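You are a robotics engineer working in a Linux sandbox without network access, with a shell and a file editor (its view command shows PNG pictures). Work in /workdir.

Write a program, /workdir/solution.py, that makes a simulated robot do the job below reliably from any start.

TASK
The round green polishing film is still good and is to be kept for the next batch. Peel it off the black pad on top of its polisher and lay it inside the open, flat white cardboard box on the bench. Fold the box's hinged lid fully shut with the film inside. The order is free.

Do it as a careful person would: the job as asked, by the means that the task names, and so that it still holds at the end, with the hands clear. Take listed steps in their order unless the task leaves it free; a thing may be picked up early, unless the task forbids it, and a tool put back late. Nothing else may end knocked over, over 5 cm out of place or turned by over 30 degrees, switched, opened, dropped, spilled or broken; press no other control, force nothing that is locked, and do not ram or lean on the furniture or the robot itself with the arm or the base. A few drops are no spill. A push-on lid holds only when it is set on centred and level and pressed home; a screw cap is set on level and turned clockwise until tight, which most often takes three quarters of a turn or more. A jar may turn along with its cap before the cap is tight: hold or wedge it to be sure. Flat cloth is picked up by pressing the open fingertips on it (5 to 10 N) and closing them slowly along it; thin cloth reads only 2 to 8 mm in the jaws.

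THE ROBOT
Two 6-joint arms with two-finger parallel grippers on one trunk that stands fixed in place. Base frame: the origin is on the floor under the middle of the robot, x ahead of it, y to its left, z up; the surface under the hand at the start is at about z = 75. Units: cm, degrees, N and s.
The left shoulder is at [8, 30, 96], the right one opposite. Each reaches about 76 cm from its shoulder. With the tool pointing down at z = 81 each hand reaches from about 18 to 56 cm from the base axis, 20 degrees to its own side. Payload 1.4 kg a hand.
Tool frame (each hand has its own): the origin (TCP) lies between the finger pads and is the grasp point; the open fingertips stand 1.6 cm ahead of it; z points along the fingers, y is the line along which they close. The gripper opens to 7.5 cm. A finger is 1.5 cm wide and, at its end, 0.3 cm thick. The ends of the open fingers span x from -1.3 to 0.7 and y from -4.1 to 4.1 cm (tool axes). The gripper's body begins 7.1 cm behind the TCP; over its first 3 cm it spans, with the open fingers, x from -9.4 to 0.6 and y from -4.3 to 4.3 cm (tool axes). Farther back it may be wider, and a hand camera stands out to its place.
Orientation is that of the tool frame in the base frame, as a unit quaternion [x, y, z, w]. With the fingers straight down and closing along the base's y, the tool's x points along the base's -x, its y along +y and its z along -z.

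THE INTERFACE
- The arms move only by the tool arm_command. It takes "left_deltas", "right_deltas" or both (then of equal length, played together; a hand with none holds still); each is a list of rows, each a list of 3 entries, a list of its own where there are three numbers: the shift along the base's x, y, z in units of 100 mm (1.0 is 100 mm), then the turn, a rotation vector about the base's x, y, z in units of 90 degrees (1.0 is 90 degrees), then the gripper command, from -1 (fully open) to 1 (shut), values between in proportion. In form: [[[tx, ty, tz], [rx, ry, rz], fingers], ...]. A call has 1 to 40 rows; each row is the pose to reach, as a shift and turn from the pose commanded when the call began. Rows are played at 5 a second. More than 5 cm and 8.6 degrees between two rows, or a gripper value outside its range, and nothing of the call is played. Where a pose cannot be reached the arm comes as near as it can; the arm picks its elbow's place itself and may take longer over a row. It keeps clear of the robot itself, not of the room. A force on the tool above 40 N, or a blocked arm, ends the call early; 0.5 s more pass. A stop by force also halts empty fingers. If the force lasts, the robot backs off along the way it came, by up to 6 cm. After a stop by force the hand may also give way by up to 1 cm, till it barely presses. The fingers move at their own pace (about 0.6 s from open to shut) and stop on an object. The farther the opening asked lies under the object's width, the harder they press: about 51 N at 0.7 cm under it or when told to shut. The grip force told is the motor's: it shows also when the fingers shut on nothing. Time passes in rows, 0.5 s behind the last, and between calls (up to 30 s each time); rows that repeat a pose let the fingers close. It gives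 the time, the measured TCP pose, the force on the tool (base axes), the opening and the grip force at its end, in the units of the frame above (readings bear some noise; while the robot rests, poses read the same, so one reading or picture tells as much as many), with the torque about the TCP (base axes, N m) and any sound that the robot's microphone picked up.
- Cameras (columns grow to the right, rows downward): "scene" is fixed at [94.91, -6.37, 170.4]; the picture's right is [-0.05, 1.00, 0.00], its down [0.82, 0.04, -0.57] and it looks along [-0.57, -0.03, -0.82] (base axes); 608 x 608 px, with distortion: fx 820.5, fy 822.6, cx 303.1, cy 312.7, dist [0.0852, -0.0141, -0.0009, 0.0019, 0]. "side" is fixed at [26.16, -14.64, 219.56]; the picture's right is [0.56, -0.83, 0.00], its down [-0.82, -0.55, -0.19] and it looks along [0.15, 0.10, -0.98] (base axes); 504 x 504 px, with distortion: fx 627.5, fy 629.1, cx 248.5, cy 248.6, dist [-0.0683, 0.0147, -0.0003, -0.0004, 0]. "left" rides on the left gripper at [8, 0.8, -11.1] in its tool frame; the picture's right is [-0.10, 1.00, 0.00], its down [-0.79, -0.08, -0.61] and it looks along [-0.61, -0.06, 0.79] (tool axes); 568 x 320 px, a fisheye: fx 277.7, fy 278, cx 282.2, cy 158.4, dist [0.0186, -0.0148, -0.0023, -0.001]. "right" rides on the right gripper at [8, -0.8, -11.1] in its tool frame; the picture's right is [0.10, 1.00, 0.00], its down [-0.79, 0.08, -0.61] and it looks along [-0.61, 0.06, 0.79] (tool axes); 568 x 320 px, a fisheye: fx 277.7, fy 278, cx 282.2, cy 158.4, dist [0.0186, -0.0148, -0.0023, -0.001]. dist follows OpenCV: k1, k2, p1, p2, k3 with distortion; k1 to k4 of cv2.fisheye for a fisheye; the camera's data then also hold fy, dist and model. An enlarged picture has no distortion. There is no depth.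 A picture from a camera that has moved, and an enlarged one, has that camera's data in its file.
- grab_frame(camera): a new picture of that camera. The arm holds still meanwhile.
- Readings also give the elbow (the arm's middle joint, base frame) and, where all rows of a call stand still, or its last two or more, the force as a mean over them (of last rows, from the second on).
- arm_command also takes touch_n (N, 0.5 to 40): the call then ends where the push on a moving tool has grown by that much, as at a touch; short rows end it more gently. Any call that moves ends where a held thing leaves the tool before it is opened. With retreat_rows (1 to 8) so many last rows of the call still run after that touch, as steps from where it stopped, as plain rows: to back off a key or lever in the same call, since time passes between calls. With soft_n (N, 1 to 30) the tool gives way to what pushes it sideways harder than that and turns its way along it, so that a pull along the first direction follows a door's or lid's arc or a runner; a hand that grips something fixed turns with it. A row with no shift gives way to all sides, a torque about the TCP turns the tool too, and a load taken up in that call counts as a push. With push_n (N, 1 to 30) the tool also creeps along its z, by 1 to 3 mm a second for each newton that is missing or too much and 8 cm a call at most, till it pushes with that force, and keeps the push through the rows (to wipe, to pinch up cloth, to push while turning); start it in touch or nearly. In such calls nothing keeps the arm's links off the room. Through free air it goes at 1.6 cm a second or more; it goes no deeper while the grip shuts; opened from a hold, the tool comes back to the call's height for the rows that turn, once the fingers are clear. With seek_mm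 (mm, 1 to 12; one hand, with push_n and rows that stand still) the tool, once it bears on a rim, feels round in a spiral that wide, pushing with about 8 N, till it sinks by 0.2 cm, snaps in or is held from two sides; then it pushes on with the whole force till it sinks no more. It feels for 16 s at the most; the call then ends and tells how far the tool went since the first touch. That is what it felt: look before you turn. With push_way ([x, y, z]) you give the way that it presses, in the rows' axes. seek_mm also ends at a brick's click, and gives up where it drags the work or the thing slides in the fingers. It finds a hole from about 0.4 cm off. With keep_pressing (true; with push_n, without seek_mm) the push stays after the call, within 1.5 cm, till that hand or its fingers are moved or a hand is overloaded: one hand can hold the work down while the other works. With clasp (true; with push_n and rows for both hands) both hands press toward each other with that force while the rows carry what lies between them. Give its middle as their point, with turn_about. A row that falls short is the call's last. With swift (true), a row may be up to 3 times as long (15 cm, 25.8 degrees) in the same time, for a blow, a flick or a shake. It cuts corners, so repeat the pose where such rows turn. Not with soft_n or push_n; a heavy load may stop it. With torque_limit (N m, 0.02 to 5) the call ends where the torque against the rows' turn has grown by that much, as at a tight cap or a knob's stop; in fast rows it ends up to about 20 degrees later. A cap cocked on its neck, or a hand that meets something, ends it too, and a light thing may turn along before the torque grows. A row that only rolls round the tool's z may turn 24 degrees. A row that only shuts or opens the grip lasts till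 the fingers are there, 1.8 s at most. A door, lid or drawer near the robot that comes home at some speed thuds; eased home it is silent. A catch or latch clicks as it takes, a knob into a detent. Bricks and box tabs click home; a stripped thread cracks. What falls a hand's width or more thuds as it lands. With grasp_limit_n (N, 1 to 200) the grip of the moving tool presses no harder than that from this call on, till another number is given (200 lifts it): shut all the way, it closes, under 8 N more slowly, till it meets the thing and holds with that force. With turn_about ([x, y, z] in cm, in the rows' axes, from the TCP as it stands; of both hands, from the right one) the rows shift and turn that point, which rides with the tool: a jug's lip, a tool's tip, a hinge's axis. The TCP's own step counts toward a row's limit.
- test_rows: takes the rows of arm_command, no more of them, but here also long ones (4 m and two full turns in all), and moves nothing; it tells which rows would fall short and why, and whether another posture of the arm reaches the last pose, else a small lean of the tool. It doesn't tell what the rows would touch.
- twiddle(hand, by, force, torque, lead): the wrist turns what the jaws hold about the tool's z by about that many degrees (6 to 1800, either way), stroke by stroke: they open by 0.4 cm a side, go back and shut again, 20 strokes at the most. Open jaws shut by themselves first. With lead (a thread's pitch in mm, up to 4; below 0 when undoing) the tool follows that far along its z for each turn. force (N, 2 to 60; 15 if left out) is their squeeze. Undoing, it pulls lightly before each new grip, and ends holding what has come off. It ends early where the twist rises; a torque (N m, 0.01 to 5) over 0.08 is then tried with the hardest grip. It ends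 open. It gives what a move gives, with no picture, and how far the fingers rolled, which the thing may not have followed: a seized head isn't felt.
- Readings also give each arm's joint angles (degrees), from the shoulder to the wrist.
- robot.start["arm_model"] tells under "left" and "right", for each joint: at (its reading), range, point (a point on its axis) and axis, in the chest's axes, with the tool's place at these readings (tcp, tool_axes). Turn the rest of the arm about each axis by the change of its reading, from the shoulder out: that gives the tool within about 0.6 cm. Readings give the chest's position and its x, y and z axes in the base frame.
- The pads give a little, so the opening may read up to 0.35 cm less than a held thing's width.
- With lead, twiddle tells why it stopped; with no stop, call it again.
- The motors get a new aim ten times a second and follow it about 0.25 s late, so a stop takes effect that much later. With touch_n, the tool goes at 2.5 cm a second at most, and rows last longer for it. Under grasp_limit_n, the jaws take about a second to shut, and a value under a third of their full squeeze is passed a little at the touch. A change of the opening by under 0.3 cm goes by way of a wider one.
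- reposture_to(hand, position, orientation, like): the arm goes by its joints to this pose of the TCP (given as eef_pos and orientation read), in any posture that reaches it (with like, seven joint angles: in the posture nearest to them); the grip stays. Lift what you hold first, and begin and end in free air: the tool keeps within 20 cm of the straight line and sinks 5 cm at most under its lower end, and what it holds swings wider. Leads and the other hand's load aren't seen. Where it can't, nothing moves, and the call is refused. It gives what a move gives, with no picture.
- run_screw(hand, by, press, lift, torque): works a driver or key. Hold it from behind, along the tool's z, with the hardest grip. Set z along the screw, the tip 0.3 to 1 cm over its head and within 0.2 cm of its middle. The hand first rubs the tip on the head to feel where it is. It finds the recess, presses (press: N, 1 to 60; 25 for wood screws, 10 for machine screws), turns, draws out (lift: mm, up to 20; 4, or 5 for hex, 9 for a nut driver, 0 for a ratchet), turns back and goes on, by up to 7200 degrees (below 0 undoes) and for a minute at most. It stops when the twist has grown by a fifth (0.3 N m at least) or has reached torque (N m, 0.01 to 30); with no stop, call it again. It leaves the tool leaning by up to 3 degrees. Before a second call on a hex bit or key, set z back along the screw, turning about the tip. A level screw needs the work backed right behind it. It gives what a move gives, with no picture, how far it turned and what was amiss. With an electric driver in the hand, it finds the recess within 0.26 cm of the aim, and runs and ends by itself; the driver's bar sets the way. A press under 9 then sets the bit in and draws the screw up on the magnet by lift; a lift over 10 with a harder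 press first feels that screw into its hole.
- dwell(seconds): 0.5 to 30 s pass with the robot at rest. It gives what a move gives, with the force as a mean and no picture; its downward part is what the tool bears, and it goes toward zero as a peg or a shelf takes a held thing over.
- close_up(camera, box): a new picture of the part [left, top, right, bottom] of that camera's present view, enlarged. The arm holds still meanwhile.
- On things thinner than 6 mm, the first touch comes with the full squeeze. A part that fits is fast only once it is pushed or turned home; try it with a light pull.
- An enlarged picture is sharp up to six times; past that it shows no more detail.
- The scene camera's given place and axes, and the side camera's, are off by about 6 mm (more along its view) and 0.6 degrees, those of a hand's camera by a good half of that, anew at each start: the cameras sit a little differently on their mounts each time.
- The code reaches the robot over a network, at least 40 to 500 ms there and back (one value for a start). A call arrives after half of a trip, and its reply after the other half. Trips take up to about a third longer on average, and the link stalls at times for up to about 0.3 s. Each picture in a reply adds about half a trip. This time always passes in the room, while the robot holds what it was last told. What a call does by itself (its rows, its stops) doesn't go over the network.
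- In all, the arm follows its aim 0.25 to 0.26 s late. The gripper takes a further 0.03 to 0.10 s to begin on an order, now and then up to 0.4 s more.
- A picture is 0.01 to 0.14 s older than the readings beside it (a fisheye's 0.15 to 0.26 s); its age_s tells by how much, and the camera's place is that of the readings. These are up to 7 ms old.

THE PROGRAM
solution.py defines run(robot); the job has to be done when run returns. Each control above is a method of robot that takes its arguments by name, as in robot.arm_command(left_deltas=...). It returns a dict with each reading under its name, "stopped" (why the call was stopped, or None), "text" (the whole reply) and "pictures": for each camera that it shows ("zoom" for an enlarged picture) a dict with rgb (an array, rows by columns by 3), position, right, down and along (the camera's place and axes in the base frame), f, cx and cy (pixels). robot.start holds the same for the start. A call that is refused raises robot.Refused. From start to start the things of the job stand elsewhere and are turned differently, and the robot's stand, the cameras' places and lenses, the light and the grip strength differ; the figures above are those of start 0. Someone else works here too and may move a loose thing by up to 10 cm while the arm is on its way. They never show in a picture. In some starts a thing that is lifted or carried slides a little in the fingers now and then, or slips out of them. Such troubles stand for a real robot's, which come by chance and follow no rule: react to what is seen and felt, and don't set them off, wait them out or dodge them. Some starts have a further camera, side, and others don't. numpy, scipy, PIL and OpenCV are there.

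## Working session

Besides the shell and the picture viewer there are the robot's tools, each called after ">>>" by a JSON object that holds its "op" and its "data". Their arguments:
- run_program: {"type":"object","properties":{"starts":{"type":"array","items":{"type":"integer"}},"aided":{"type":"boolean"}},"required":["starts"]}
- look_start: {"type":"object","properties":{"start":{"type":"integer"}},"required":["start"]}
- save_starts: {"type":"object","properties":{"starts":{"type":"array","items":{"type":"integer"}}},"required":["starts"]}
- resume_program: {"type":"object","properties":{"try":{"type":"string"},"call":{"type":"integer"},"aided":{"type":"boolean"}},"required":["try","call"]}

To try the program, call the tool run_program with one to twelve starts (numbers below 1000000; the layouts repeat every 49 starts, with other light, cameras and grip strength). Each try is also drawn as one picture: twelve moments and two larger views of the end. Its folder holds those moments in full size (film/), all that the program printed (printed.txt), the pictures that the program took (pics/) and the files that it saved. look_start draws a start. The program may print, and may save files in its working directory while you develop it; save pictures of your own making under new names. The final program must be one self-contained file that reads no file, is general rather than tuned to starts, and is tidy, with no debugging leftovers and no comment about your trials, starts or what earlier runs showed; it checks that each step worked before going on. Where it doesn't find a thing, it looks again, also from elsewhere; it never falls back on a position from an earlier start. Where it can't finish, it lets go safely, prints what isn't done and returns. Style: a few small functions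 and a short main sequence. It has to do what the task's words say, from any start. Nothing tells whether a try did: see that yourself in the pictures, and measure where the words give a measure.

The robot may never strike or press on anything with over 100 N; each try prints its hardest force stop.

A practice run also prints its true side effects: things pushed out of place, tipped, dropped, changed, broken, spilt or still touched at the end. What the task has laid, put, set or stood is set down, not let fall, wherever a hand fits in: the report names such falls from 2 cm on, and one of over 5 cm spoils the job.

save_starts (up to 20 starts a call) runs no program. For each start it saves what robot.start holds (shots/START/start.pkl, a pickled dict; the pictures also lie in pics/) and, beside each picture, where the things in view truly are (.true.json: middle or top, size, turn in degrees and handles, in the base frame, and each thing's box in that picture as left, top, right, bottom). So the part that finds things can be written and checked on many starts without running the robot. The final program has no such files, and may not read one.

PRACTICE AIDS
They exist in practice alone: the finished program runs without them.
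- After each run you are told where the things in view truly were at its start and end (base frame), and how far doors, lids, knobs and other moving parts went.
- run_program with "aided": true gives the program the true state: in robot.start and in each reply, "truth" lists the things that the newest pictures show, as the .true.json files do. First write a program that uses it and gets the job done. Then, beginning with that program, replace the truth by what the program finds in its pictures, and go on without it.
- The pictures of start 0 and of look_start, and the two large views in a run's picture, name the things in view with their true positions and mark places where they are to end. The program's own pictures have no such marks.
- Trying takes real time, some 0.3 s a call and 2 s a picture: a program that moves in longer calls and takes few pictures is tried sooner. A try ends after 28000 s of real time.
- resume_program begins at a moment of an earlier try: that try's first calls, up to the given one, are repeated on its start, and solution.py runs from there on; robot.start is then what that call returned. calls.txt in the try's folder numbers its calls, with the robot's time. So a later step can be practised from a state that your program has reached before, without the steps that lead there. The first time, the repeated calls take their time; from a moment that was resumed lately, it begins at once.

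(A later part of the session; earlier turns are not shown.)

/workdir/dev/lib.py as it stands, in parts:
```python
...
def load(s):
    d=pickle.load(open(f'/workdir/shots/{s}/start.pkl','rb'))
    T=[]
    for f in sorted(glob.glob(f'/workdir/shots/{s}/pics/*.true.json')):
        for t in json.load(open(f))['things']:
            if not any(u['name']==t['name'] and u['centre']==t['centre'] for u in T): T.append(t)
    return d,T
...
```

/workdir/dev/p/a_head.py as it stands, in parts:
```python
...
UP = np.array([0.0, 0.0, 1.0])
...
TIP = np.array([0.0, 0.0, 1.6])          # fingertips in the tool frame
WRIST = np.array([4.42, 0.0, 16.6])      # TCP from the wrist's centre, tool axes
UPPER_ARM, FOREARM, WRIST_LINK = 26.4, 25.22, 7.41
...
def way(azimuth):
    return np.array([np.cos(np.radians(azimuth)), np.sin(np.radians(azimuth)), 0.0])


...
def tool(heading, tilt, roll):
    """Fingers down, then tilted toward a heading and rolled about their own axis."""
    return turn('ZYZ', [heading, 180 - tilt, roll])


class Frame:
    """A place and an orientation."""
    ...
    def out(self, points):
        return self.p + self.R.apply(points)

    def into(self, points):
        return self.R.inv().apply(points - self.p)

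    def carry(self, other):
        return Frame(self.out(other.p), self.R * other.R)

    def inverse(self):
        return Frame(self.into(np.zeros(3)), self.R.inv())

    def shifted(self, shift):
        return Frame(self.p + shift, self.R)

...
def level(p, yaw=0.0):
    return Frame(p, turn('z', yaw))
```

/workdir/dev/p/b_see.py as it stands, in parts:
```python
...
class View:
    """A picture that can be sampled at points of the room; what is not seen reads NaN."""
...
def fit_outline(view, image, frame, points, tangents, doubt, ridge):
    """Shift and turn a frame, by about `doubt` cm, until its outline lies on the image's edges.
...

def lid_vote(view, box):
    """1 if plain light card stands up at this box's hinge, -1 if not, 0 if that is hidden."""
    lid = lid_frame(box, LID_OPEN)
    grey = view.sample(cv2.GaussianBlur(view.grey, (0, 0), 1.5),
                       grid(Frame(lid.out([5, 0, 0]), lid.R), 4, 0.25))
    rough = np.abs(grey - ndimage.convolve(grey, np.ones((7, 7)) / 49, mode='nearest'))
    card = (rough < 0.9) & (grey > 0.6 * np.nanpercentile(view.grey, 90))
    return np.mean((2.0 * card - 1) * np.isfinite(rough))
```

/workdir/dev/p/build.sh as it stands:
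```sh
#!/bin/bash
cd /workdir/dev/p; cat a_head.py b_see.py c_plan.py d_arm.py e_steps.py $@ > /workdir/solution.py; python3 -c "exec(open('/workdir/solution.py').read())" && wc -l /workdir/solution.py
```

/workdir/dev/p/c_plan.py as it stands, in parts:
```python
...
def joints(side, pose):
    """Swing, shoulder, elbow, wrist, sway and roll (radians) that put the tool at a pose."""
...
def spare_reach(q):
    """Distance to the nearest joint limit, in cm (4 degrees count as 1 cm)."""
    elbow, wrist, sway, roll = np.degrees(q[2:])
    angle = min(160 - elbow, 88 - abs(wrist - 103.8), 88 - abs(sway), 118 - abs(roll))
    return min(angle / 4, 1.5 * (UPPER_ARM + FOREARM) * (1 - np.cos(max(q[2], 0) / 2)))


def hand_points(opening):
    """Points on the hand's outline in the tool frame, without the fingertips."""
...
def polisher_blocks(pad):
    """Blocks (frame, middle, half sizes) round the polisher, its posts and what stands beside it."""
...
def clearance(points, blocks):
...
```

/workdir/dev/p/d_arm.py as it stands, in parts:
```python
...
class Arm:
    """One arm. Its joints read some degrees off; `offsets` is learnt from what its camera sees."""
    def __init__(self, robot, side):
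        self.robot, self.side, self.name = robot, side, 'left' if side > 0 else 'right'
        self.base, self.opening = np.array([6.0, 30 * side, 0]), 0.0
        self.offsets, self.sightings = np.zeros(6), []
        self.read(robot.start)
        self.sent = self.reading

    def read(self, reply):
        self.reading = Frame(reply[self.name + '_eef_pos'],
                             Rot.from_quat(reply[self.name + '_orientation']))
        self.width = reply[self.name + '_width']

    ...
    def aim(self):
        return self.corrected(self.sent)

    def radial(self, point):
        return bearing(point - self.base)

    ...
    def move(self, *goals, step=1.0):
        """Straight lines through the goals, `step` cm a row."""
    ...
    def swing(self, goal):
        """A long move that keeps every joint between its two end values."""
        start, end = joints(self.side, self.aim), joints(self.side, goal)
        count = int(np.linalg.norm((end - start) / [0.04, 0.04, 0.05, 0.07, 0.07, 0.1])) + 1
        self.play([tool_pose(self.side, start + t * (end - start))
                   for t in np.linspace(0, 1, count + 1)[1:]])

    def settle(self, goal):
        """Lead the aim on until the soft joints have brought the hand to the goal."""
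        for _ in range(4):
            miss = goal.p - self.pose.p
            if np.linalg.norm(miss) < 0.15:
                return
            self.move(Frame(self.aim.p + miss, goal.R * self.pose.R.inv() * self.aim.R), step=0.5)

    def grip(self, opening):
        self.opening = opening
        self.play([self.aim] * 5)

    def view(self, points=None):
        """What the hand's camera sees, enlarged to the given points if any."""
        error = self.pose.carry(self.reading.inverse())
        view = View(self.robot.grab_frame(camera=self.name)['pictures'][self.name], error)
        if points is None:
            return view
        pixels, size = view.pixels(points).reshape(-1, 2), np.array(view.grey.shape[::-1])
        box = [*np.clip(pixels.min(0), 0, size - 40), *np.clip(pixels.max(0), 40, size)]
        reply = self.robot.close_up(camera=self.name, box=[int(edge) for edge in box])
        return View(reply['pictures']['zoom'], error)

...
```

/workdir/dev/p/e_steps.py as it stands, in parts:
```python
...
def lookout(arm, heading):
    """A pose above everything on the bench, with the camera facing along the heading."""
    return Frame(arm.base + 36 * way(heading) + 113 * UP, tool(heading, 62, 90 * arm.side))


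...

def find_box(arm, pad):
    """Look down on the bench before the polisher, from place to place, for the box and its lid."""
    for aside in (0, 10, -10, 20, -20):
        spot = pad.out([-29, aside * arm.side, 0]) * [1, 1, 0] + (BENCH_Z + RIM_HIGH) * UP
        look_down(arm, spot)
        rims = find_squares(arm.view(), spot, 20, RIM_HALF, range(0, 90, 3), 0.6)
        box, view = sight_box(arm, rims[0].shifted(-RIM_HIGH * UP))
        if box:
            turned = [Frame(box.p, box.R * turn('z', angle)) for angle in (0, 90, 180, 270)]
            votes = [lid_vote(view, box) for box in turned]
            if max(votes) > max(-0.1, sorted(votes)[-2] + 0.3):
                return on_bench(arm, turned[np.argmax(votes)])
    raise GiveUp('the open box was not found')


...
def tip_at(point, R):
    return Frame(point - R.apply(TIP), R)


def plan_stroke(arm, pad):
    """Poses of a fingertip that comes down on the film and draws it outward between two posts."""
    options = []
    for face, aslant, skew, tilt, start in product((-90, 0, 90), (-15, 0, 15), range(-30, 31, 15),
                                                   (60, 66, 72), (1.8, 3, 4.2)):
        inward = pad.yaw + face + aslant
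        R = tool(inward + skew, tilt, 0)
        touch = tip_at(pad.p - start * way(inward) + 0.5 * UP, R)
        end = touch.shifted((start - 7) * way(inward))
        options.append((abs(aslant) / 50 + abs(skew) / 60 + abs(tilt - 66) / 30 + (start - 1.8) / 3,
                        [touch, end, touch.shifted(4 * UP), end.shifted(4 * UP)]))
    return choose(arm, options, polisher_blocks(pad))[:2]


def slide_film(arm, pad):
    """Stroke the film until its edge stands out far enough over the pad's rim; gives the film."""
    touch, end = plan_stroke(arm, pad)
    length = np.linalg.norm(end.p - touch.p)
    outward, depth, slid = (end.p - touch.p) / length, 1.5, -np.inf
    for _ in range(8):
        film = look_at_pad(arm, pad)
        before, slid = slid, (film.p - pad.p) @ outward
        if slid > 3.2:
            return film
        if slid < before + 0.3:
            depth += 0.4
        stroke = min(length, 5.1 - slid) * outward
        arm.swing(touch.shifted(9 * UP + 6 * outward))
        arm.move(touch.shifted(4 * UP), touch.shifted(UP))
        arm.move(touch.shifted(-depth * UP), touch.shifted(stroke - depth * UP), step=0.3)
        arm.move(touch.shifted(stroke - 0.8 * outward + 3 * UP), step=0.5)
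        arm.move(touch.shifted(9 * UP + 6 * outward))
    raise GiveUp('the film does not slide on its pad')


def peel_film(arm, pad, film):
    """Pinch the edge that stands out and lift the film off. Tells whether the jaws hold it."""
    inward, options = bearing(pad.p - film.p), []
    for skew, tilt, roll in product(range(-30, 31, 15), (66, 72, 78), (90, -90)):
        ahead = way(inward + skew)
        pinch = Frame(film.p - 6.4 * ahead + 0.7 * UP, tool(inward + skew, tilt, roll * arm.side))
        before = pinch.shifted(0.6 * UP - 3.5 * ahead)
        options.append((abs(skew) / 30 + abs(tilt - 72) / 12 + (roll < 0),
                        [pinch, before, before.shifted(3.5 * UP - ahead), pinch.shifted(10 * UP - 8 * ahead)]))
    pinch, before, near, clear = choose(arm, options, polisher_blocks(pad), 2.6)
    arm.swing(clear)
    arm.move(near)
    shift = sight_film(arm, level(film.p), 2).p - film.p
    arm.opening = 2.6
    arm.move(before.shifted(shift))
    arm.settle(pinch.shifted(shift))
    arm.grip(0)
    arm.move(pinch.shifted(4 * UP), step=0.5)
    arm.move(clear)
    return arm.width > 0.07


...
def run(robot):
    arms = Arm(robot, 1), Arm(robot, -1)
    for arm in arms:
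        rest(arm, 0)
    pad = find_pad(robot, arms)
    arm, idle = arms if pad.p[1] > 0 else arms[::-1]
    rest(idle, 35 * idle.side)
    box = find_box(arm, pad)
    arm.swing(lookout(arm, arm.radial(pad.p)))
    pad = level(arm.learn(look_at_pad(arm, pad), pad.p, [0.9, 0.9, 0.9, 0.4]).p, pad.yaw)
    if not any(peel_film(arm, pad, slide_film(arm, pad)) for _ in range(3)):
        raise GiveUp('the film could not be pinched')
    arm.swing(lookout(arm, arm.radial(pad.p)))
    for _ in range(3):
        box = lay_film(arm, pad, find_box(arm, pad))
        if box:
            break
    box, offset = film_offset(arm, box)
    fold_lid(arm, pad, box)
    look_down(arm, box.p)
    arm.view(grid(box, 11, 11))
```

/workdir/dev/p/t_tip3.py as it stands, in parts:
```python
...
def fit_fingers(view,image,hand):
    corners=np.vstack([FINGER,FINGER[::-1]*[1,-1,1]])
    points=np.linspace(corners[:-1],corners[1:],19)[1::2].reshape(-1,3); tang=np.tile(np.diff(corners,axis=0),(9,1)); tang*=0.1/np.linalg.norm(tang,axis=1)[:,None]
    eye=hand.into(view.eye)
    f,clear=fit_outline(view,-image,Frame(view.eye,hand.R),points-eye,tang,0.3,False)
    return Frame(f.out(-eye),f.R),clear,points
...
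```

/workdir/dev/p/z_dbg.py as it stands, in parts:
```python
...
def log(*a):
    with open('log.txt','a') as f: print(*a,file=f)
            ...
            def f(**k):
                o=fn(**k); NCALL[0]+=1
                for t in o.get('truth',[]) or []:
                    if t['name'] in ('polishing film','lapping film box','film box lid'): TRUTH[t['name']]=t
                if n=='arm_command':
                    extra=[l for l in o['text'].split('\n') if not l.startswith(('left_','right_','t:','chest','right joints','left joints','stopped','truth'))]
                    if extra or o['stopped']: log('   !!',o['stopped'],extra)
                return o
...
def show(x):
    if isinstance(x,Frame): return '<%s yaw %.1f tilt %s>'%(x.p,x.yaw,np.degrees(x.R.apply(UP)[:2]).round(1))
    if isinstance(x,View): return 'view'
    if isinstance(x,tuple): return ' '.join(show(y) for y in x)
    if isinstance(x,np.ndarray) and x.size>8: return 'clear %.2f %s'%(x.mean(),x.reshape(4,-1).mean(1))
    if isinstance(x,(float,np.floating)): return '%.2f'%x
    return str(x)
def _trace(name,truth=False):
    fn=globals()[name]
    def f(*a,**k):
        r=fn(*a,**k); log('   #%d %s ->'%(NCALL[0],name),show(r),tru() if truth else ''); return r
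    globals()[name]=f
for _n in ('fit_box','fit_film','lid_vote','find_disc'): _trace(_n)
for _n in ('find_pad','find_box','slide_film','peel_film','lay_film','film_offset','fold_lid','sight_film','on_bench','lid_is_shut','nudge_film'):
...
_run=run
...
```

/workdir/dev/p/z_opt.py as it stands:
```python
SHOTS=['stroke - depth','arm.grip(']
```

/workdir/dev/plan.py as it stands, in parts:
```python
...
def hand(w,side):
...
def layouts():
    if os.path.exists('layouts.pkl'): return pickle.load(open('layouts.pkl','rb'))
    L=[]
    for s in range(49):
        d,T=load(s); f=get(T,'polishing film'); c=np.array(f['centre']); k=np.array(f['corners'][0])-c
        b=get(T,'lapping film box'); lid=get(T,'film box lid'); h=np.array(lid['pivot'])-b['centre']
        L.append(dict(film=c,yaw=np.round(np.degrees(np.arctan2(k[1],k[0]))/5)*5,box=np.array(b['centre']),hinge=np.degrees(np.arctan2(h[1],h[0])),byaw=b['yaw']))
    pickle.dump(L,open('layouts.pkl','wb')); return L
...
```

View /workdir/dev/m.png

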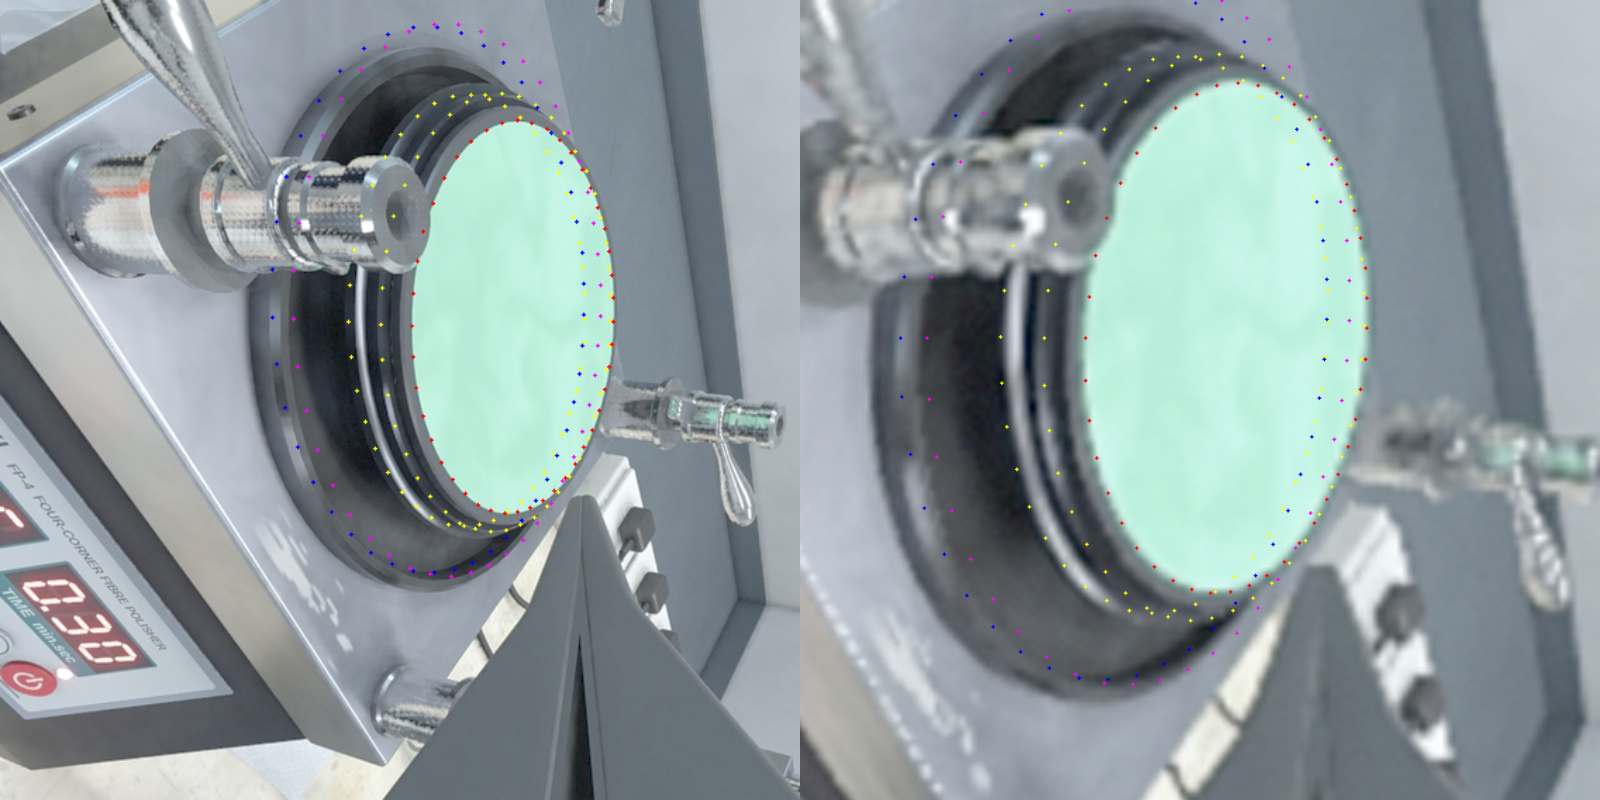

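View /workdir/dev/m1.png

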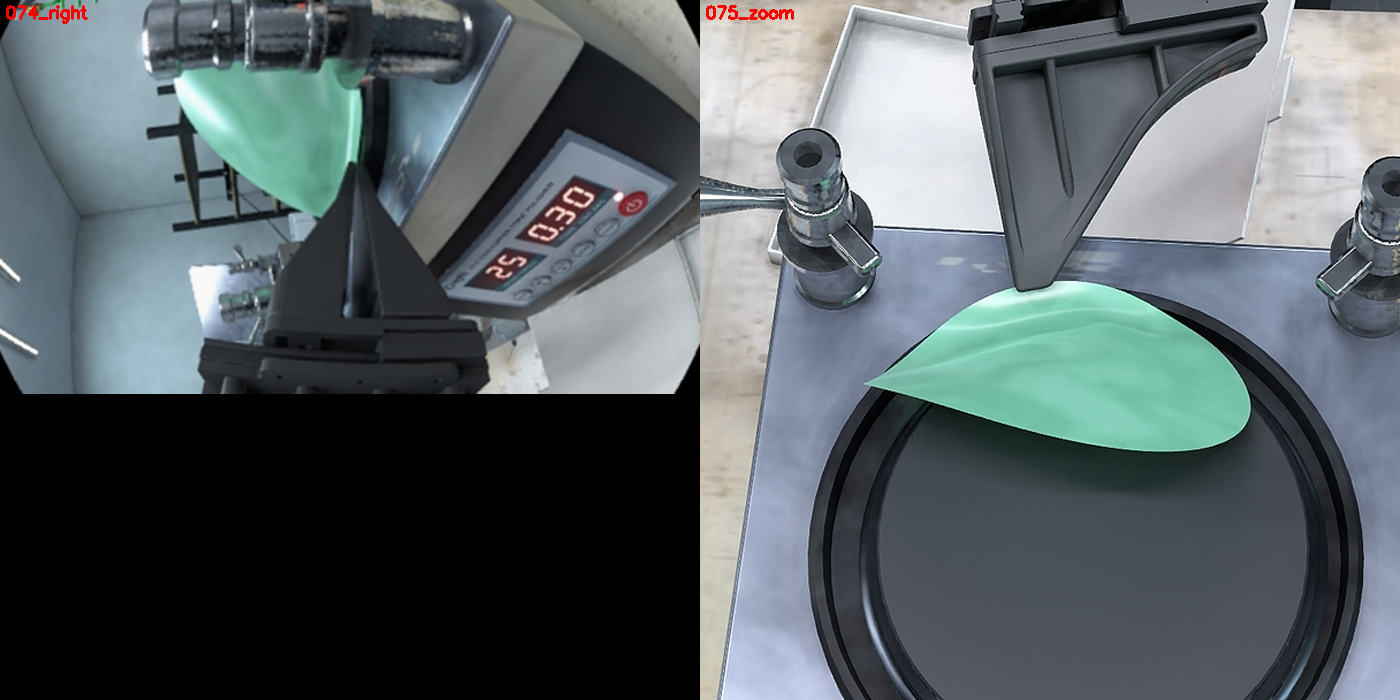

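```bash
cd /workdir/dev/p; cat t_plan.py | head -30; python3 - <<'E'
import pickle
L=pickle.load(open('/workdir/dev/layouts.pkl','rb')); print(L[0])
E
cat > t_plan2.py <<'E'
from t_cal import *
CORNER=np.array([-0.8,0,1.6])
for s in range(49):
    l=L[s]; side=1 if l['film'][1]>0 else -1; pad=level(l['film'],l['yaw']); B=polisher_blocks(pad); H=hand_points(0); out=[]
    if np.hypot(l['film'][0]-6,abs(l['film'][1])-30)<66 and s%6: continue
    for tilt in (45,52,58,66):
      o=[]
      for start in (1.8,3.4):
        best=(-9,)
        for face,aslant,skew in product((-90,0,90),(-15,0,15),(-30,-15,0,15,30)):
            inward=pad.yaw+face+aslant; R=tool(inward+skew,tilt,0)
            t=Frame(pad.p-start*way(inward)-R.apply(CORNER),R); e=t.shifted((start-7)*way(inward)); P=[t,e,t.shifted(2.5*UP)]
            r=min(spare_reach(joints(side,p)) for p in P)
            if r>best[0]:
                r=min(r,clearance(np.vstack([p.out(H) for p in P]),B))
                if r>best[0]: best=(r,face+aslant,skew)
        o.append('%.1f'%best[0])
      out.append('/'.join(o))
    print(s,np.round(l['film'][:2]),'d %.0f'%np.hypot(l['film'][0]-6,abs(l['film'][1])-30),'  '.join(out))
E
python3 t_plan2.py
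```

```text
import sys,time; sys.path.insert(0,'..')
for f in ('a_head','c_plan'): exec(open(f+'.py').read())
import pickle
L=pickle.load(open('../layouts.pkl','rb'))
import plan
def setup(l):
    side=1 if l['film'][1]>0 else -1
    R=turn('z',l['yaw']); plate=Frame(l['film']+R.apply([-.7,-.3,-3.4]),R)
    box=Frame([*l['box'][:2],75],turn('z',l['hinge']))
    return side,plate,box
if __name__=='__main__':
  seen=set()
  for i,l in enumerate(L):
    k=(tuple(l['film'].round(0)),l['yaw'])
    if k in seen: continue
    seen.add(k)
    side,plate,box=setup(l); c=l['film']; t0=time.time(); opts=[]
    rad=bearing(c-[6,30*side,0])
    for face,d,h,tilt,roll,r in product((-90,0,90),(-15,0,15),(-30,-15,0,15,30),(60,66,72),(0,-45,45,-90,90),(1.8,3,4.2)):
        az=plate.yaw+face+d
        if abs(az+h-rad)>65: continue
        R=tool(az+h,tilt,roll); p=c-r*way(az)-R.apply(TIP)
        opts.append((abs(d)/50+abs(h)/60+(r-1.8)/3+abs(tilt-66)/30+abs(roll)/200,[Frame(p,R),Frame(p-(6.5-r)*way(az),R)],face,d,h,tilt,roll,r))
    b=choose(side,opts,polisher_blocks(plate))
    print(i,k,side,b[2:],[plan.clear(l,side,q.p,q.R,0,skip=('tip',)) for q in b[1]],round(plan.margin(plan.ik(side,b[1][0].p,b[1][0].R))),round(spare_reach(side,b[1][0]),1),round(time.time()-t0,1))
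{'film': array([ 71.8,  -6.9, 101.9]), 'yaw': np.float64(0.0), 'box': array([ 44.7, -15.1,  75.7]), 'hinge': np.float64(79.33021719550335), 'byaw': -11.0}
0 [72. -7.] d 70 0.0/0.0  0.0/0.0  0.0/0.7  1.8/3.4
2 [72. -7.] d 70 0.0/0.0  0.0/0.0  0.0/0.7  1.8/3.4
3 [72. -7.] d 70 0.0/0.0  0.0/0.0  0.0/0.7  1.8/3.4
4 [72. -7.] d 70 0.0/0.0  0.0/0.0  0.0/0.7  1.8/3.4
5 [72.  3.] d 71 0.0/0.0  0.0/0.0  0.0/0.0  0.9/1.8
6 [72. -7.] d 70 0.0/0.0  0.0/0.0  0.0/0.7  1.8/3.4
8 [72. -7.] d 70 0.0/0.0  0.0/0.0  0.0/0.7  1.8/3.4
11 [72. -7.] d 70 0.0/0.0  0.0/0.0  0.0/0.7  1.8/3.4
12 [72. -7.] d 70 0.0/0.0  0.0/0.0  0.0/0.7  1.8/3.4
13 [72.  3.] d 71 0.0/0.0  0.0/0.0  0.0/0.0  0.9/1.8
14 [72. -7.] d 70 0.0/0.0  0.0/0.0  0.0/0.7  1.8/3.4
15 [72. -2.] d 72 0.0/0.0  0.0/0.0  0.0/0.0  0.7/1.8
16 [77. 25.] d 71 0.0/0.0  0.0/0.0  0.0/0.0  0.0/0.0
18 [72. -7.] d 70 0.0/0.0  0.0/0.0  0.0/0.7  1.8/3.4
19 [ 74. -27.] d 68 0.0/0.0  0.0/0.0  0.0/0.0  1.3/2.1
20 [72. -7.] d 70 0.0/0.0  0.0/0.0  0.0/0.7  1.8/3.4
21 [67. -2.] d 67 0.0/0.0  0.0/0.0  1.5/2.4  2.9/3.4
23 [67.  3.] d 66 0.0/0.0  0.0/0.4  1.4/2.3  2.9/3.4
24 [77. 18.] d 72 0.0/0.0  0.0/0.0  0.0/0.0  0.0/0.3
25 [72. -7.] d 70 0.0/0.0  0.0/0.0  0.0/0.7  1.8/3.4
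26 [72. -2.] d 72 0.0/0.0  0.0/0.0  0.0/0.0  0.7/1.8
27 [67.  3.] d 66 0.0/0.0  0.0/0.4  1.4/2.3  2.9/3.4
28 [72.  3.] d 71 0.0/0.0  0.0/0.0  0.0/0.0  0.9/1.8
29 [67. -2.] d 67 0.0/0.0  0.0/0.0  1.5/2.4  2.9/3.4
30 [72. -2.] d 72 0.0/0.0  0.0/0.0  0.0/0.0  0.7/1.8
31 [72. -7.] d 70 0.0/0.0  0.0/0.0  0.0/0.7  1.8/3.4
32 [72. 13.] d 68 0.0/0.0  0.0/0.0  0.9/2.2  2.9/3.4
33 [72. -7.] d 70 0.0/0.0  0.0/0.0  0.0/0.7  1.8/3.4
34 [72. -7.] d 70 0.0/0.0  0.0/0.0  0.0/0.7  1.8/3.4
36 [72.  3.] d 71 0.0/0.0  0.0/0.0  0.0/0.0  0.9/1.8
37 [72.  3.] d 71 0.0/0.0  0.0/0.0  0.0/0.0  0.9/1.8
38 [72. -7.] d 70 0.0/0.0  0.0/0.0  0.0/0.7  1.8/3.4
39 [72. -7.] d 70 0.0/0.0  0.0/0.0  0.0/0.7  1.8/3.4
40 [72. -7.] d 70 0.0/0.0  0.0/0.0  0.0/0.7  1.8/3.4
41 [72.  3.] d 71 0.0/0.0  0.0/0.0  0.0/0.0  0.9/1.8
42 [72. -7.] d 70 0.0/0.0  0.0/0.0  0.0/0.7  1.8/3.4
43 [72.  3.] d 71 0.0/0.0  0.0/0.0  0.0/0.0  0.9/1.8
44 [ 72. -17.] d 67 0.0/0.0  0.0/0.2  1.9/3.4  2.9/3.4
46 [77. 32.] d 71 0.0/0.0  0.0/0.0  0.0/0.0  0.0/0.0
48 [62. -7.] d 60 1.6/2.7  3.4/3.4  3.4/3.4  2.9/3.4
```

```bash
cd /workdir/dev/p; cat > t_plan2.py <<'E'
from t_cal import *
CORNER=np.array([-0.8,0,1.6]); seen=set()
for s in range(49):
    l=L[s]; side=1 if l['film'][1]>0 else -1; pad=level(l['film'],l['yaw']); B=polisher_blocks(pad); H=hand_points(0); out=[]
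    k=tuple(np.round(l['film'][:2]))
    if k in seen: continue
    seen.add(k)
    for tilt,roll in ((54,0),(60,0),(66,0),(72,0),(78,0),(72,45*side),(72,-45*side),(72,90*side),(72,-90*side)):
      o=[]
      for start in (2,3.3,4.5):
        best=(-9,)
        for face,aslant,skew in product((0,),(-15,0,15),(-30,-15,0,15,30)):
            inward=pad.yaw+face+aslant; R=tool(inward+skew,tilt,roll)
            t=Frame(pad.p-start*way(inward)-R.apply(CORNER),R); e=t.shifted((start-7)*way(inward)); P=[t,e,t.shifted(1.5*UP)]
            r=min(spare_reach(joints(side,p)) for p in P)
            if r>best[0]:
                r=min(r,clearance(np.vstack([p.out(H) for p in P]),B))
                if r>best[0]: best=(r,face+aslant,skew)
        o.append('%.1f'%max(0,best[0]))
      out.append('/'.join(o))
    print('%2d'%s,'%4.0f %4.0f'%k,'%4.0f'%l['yaw'],'  '.join(out), sum(tuple(np.round(m['film'][:2]))==k for m in L))
E
python3 t_plan2.py
```

```text
 0   72   -7    0 0.0/0.0/0.3  0.8/1.7/2.9  2.6/3.4/3.4  2.8/3.2/3.2  2.6/2.6/2.7  0.2/0.4/0.4  0.2/0.4/0.4  0.0/0.0/0.5  0.0/0.0/1.0 19
 1   67    8    0 2.1/3.3/3.5  3.2/3.4/3.4  2.9/3.4/3.4  2.8/3.2/3.2  2.6/2.6/2.7  0.2/0.4/0.4  0.2/0.4/0.4  0.0/0.0/1.0  0.0/0.0/0.5 1
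 5   72    3    0 0.0/0.0/0.0  0.0/0.4/1.4  1.3/1.9/2.9  2.7/3.2/3.2  2.6/2.6/2.7  0.2/0.4/0.4  0.2/0.4/0.4  0.0/0.0/1.0  0.0/0.0/0.5 7
 7   62    3    0 3.4/3.4/3.5  3.2/3.4/3.4  2.9/3.4/3.4  2.8/3.2/3.2  2.6/2.6/2.7  0.2/0.4/0.4  0.2/0.4/0.4  0.0/0.0/1.0  0.0/0.0/0.5 3
 9   67  -12    0 3.4/3.4/3.5  3.2/3.4/3.4  2.9/3.4/3.4  2.8/3.2/3.2  2.6/2.6/2.7  0.2/0.4/0.4  0.2/0.4/0.4  0.0/0.0/0.5  0.0/0.0/1.0 2
10   63   32   45 3.4/3.4/3.5  3.2/3.4/3.4  2.9/3.4/3.4  2.8/3.2/3.2  2.6/2.6/2.7  0.2/0.4/0.4  0.2/0.4/0.4  0.0/0.0/1.0  0.0/0.0/0.0 1
15   72   -2    0 0.0/0.0/0.0  0.0/0.0/0.9  1.4/2.3/2.9  2.5/3.2/3.2  2.6/2.6/2.7  0.2/0.4/0.4  0.2/0.4/0.4  0.0/0.0/0.5  0.0/0.0/1.0 3
16   77   25   45 0.0/0.0/0.0  0.0/0.0/0.0  0.0/0.0/0.0  0.0/0.4/0.3  0.8/1.2/1.5  0.0/0.0/0.0  0.0/0.0/0.0  0.0/0.0/0.0  0.0/0.0/0.0 1
17   67   -7    0 2.1/2.8/3.5  3.2/3.4/3.4  2.9/3.4/3.4  2.8/3.2/3.2  2.6/2.6/2.7  0.2/0.4/0.4  0.2/0.4/0.4  0.0/0.0/0.5  0.0/0.0/1.0 1
19   74  -27  -45 0.0/0.0/0.0  0.0/0.0/0.0  0.9/1.2/1.9  1.6/2.0/2.9  1.6/2.2/2.6  0.0/0.4/0.4  0.2/0.2/0.4  0.0/0.0/0.0  0.0/0.0/0.0 1
21   67   -2    0 0.3/1.5/2.1  2.0/3.0/3.4  2.9/3.4/3.4  2.8/3.2/3.2  2.6/2.6/2.7  0.2/0.4/0.4  0.2/0.4/0.4  0.0/0.0/0.5  0.0/0.0/1.0 2
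22   60  -49  -45 3.4/3.4/3.5  3.2/3.4/3.4  2.9/3.4/3.4  2.8/3.2/3.2  2.6/2.6/2.7  0.2/0.4/0.4  0.2/0.4/0.4  0.0/0.0/0.5  0.0/0.0/1.0 1
23   67    3    0 0.8/1.6/2.5  2.4/3.4/3.4  2.9/3.4/3.4  2.8/3.2/3.2  2.6/2.6/2.7  0.2/0.4/0.4  0.2/0.4/0.4  0.0/0.0/1.0  0.0/0.0/0.5 2
24   77   18   45 0.0/0.0/0.0  0.0/0.0/0.0  0.0/0.0/0.0  0.0/0.0/0.0  0.0/0.0/0.2  0.0/0.0/0.0  0.0/0.0/0.0  0.0/0.0/0.0  0.0/0.0/0.0 1
32   72   13    0 0.0/1.0/1.9  2.4/3.4/3.4  2.9/3.4/3.4  2.8/3.2/3.2  2.6/2.6/2.7  0.2/0.4/0.4  0.2/0.4/0.4  0.0/0.0/1.0  0.0/0.0/0.5 1
44   72  -17    0 0.5/1.8/3.1  3.2/3.4/3.4  2.9/3.4/3.4  2.8/3.2/3.2  2.6/2.6/2.7  0.2/0.4/0.4  0.2/0.4/0.4  0.0/0.0/0.5  0.0/0.0/1.0 1
46   77   32   45 0.0/0.0/0.0  0.0/0.0/0.0  0.0/0.0/0.2  0.5/1.0/1.5  1.0/1.5/2.4  0.0/0.4/0.4  0.0/0.2/0.4  0.0/0.0/0.0  0.0/0.0/0.0 1
48   62   -7    0 3.4/3.4/3.5  3.2/3.4/3.4  2.9/3.4/3.4  2.8/3.2/3.2  2.6/2.6/2.7  0.2/0.4/0.4  0.2/0.4/0.4  0.0/0.0/0.5  0.0/0.0/1.0 1
```

```bash
cd /workdir/dev/p; sed -i 's/for face,aslant,skew in product((0,),/for face,aslant,skew in product((-90,0,90),/; s/if k in seen: continue/if s not in (16,24,46,19): continue/; s/,(72,45\*side),(72,-45\*side),(72,90\*side),(72,-90\*side))/)/; s/o.append(.*/o.append("%.1f(%d,%d)"%best if best[0]>0 else "-")/' t_plan2.py; python3 t_plan2.py
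```

```text
16   77   25   45 -/-/-  -/-/0.1(-90,30)  -/0.5(-75,0)/1.3(-75,0)  1.5(-90,15)/2.3(-90,15)/2.5(-90,15)  2.0(-105,30)/2.6(-105,30)/2.6(-105,30) 1
19   74  -27  -45 -/-/-  -/0.3(75,0)/1.3(75,0)  1.8(90,-15)/2.0(90,-15)/2.4(90,-15)  2.0(105,-30)/2.5(105,-30)/3.2(105,-30)  2.6(75,15)/2.6(75,15)/2.6(15,-15) 1
24   77   18   45 -/-/-  -/-/-  -/0.8(-75,0)/1.3(-75,0)  1.5(-90,15)/2.3(-105,30)/3.2(-105,30)  2.0(-105,30)/2.6(-105,30)/2.6(-105,30) 1
46   77   32   45 -/-/-  -/-/-  -/-/0.3(-90,30)  0.6(-75,0)/1.4(-75,0)/1.8(-90,15)  2.0(-105,30)/2.6(-105,30)/2.6(-105,30) 1
```

```bash
cd /workdir/dev/p; python3 - <<'E'
import re
def sub(f,a,b):
    s=open(f).read(); assert s.count(a)==1,(f,a,s.count(a)); open(f,'w').write(s.replace(a,b))
sub('a_head.py',"WRIST = np","""FINGER = np.array([[0.85, 2.27, -6.2], [0.84, 2.25, -5.45],      # a shut finger's outline
                   [0.79, 0.65, -1.45], [0.75, 0.2, 1.3]])       # as the hand's camera sees it
WRIST = np""")
sub('b_see.py',"def lid_vote(",'''def fit_fingers(views, hand):
    """Where the shut fingers appear in the tool frame; they alone are dark in all the views."""
    corners = np.vstack([FINGER, FINGER[::-1] * [1, -1, 1]])
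    points = np.linspace(corners[:-1], corners[1:], 19)[1::2].reshape(-1, 3)
    tangents = np.tile(np.diff(corners, axis=0), (9, 1))
    tangents *= 0.1 / np.linalg.norm(tangents, axis=1)[:, None]
    eye, brightest = hand.into(views[-1].eye), np.max([view.grey for view in views], axis=0)
    frame, clear = fit_outline(views[-1], -brightest, Frame(views[-1].eye, hand.R), points - eye,
                               tangents, 0.3, False)
    return hand.inverse().carry(Frame(frame.out(-eye), frame.R)), clear


def lid_vote(''')
sub('d_arm.py',"self.offsets, self.sightings = np.zeros(6), []","self.offsets, self.sightings, self.mount = np.zeros(6), [], level([0, 0, 0])")
sub('d_arm.py','''        for _ in range(4):
            miss = goal.p - self.pose.p
            if np.linalg.norm(miss) < 0.15:
                return
            self.move(Frame(self.aim.p + miss, goal.R * self.pose.R.inv() * self.aim.R), step=0.5)
''','''        self.move(goal, step=0.5)
        for _ in range(3):
            miss = goal.p - self.pose.p
            if np.linalg.norm(miss) < 0.15 or np.linalg.norm(self.aim.p + miss - goal.p) > 1.5:
                break
            self.move(Frame(self.aim.p + miss, goal.R * self.pose.R.inv() * self.aim.R), step=0.5)
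        return np.linalg.norm(goal.p - self.pose.p)
''')
sub('d_arm.py','''"""Lead the aim on until the soft joints have brought the hand to the goal."""''','''"""Lead the aim on until the soft joints bring the hand to the goal; gives the miss."""''')
sub('d_arm.py','''        error = self.pose.carry(self.reading.inverse())
        view = View(self.robot.grab_frame(camera=self.name)['pictures'][self.name], error)
''','''        error = self.pose.carry(self.mount).carry(self.reading.inverse())
        view = View(self.picture(), error)
''')
sub('d_arm.py','''    def view(self''','''    def picture(self):
        return self.robot.grab_frame(camera=self.name)['pictures'][self.name]

    def view(self''')
sub('e_steps.py','''def find_box(''','''def find_mount(arm, pad):
    """Learn how the hand's camera sits on its mount."""
    views = []
    for pose in (lookout(arm, arm.radial(pad.p)), lookout(arm, -20 * arm.side), arm.aim):
        arm.swing(pose)
        views.append(View(arm.picture()))
    fingers, clear = fit_fingers(views, arm.reading)
    if clear.mean() > 0.5:
        arm.mount = fingers.inverse()


def find_box(''')
sub('e_steps.py',"    box = find_box(arm, pad)\n    arm.swing(lookout","    find_mount(arm, pad)\n    box = find_box(arm, pad)\n    arm.swing(lookout")
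sub('e_steps.py','''(60, 66, 72), (1.8, 3, 4.2)):''','''range(54, 79, 6), (2, 3.3, 4.5)):''')
sub('e_steps.py','''touch = tip_at(pad.p - start * way(inward) + 0.5 * UP, R)''','''touch = Frame(pad.p - start * way(inward) - R.apply(TIP - [0.8, 0, 0]), R)''')
sub('e_steps.py','''abs(tilt - 66) / 30 + (start - 1.8) / 3,
                        [touch, end, touch.shifted(4 * UP), end.shifted(4 * UP)]))''','''(tilt - 54) / 12 + (start - 2) / 3,
                        [touch, end, touch.shifted(1.5 * UP), end.shifted(4 * UP)]))''')
sub('e_steps.py','''arm.move(touch.shifted(4 * UP), touch.shifted(UP))''','''arm.move(touch.shifted(4 * UP + 2 * outward), touch.shifted(1.5 * UP))''')
sub('e_steps.py','''    for skew, tilt, roll in product(range(-30, 31, 15), (66, 72, 78), (90, -90)):
        ahead = way(inward + skew)
        pinch = Frame(film.p - 6.4 * ahead + 0.7 * UP, tool(inward + skew, tilt, roll * arm.side))
        before = pinch.shifted(0.6 * UP - 3.5 * ahead)
''','''    for skew, tilt, roll in product(range(-30, 31, 15), (66, 72, 78), (90, -90)):
        ahead = way(inward + skew)
        pinch = tip_at(film.p - 4.9 * ahead + 0.15 * UP, tool(inward + skew, tilt, roll * arm.side))
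        before = pinch.shifted(-3 * ahead)
''')
sub('e_steps.py','''before.shifted(3.5 * UP - ahead)''','''before.shifted(4 * UP - 1.5 * ahead)''')
sub('e_steps.py','''polisher_blocks(pad), 2.6)''','''polisher_blocks(pad), 2.2)''')
sub('e_steps.py','''    arm.opening = 2.6
    arm.move(before.shifted(shift))
    arm.settle(pinch.shifted(shift))
    arm.grip(0)
    arm.move(pinch.shifted(4 * UP), step=0.5)
    arm.move(clear)
    return arm.width > 0.07
''','''    arm.opening = 2.2
    arm.settle(before.shifted(shift))
    if arm.settle(pinch.shifted(shift)) > 0.6:
        arm.move(before.shifted(shift))
    arm.grip(0)
    arm.move(arm.aim.shifted(4 * UP), step=0.5)
    arm.move(clear)
    return arm.width > 0.07
''')
# debugging: state dumps for resuming
s=open('z_dbg.py').read()
s=s.replace('''        r=fn(*a,**k); log('   #%d %s ->\'''','''        if a and isinstance(a[0],Arm) and name in STEPS: dump(name,a)
        r=fn(*a,**k); log('   #%d %s ->\'''')
s=s.replace("def _trace(",'''STEPS=('slide_film','peel_film','lay_film','film_offset','fold_lid','nudge_film','centre_film','find_box','shut_lid')
def fl(f): return [f.p.tolist(),f.R.as_quat().tolist()]
def unfl(x): return Frame(x[0],Rot.from_quat(x[1]))
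def dump(name,a):
    import json; s=a[0]
    with open('states.txt','a') as f: print(json.dumps(dict(call=NCALL[0],name=name,side=s.side,opening=s.opening,offsets=s.offsets.tolist(),mount=fl(s.mount),sent=fl(s.sent),sightings=[[q.tolist(),fl(l),np.array(p).tolist(),[min(x,1e9) for x in d]] for q,l,p,d in s.sightings],args=[fl(x) for x in a[1:] if isinstance(x,Frame)])),file=f)
def undump(robot,d):
    s=Arm(robot,d['side']); s.opening=d['opening']; s.offsets=np.array(d['offsets']); s.mount=unfl(d['mount']); s.sent=unfl(d['sent'])
    s.sightings=[(np.array(q),unfl(l),np.array(p),dd) for q,l,p,dd in d['sightings']]; return s,[unfl(x) for x in d['args']]
def _trace(''')
s=s.replace("('fit_box','fit_film','lid_vote','find_disc')","('fit_box','fit_film','lid_vote','find_disc','fit_fingers')")
s=s.replace("x.reshape(4,-1).mean(1))","x[:len(x)//4*4].reshape(4,-1).mean(1))")
open('z_dbg.py','w').write(s)
E
cat > res.sh <<'E'
#!/bin/bash
# res.sh RUN NAME experiment.py [index] : builds a solution that resumes at that step
cd /workdir/dev/p; python3 - "$@" <<'P'
import sys,json
S=[json.loads(l) for l in open('/workdir/runs/%s/states.txt'%sys.argv[1])]
d=[s for s in S if s['name']==sys.argv[2]][int(sys.argv[4]) if len(sys.argv)>4 else 0]
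pad=[s for s in S if s['name']=='slide_film'][0]['args'][0]
open('z_res.py','w').write('STATE=%r\nPAD=%r\n'%(d,pad)+open(sys.argv[3]).read()+'\ndef _run(robot):\n    arm,args=undump(robot,STATE); NCALL[0]=STATE["call"]; experiment(arm,unfl(PAD),*args)\n')
print('resume at call',d['call'])
P
./build.sh z_dbg.py z_opt.py z_res.py
E
chmod +x res.sh; echo "SHOTS=['arm.grip(']" > z_opt.py; ./build.sh z_dbg.py z_opt.py; head -12 /workdir/runs/015_start7/calls.txt | cut -c1-150
```

```text
783 /workdir/solution.py
1 4.4 s arm_command
2 8.9 s arm_command
3 8.9 s grab_frame
4 14.7 s arm_command
5 20.3 s arm_command
6 20.4 s grab_frame
7 21.2 s grab_frame
8 21.3 s close_up
9 24.3 s arm_command
10 27.3 s arm_command
11 27.4 s grab_frame
12 27.5 s close_up
```

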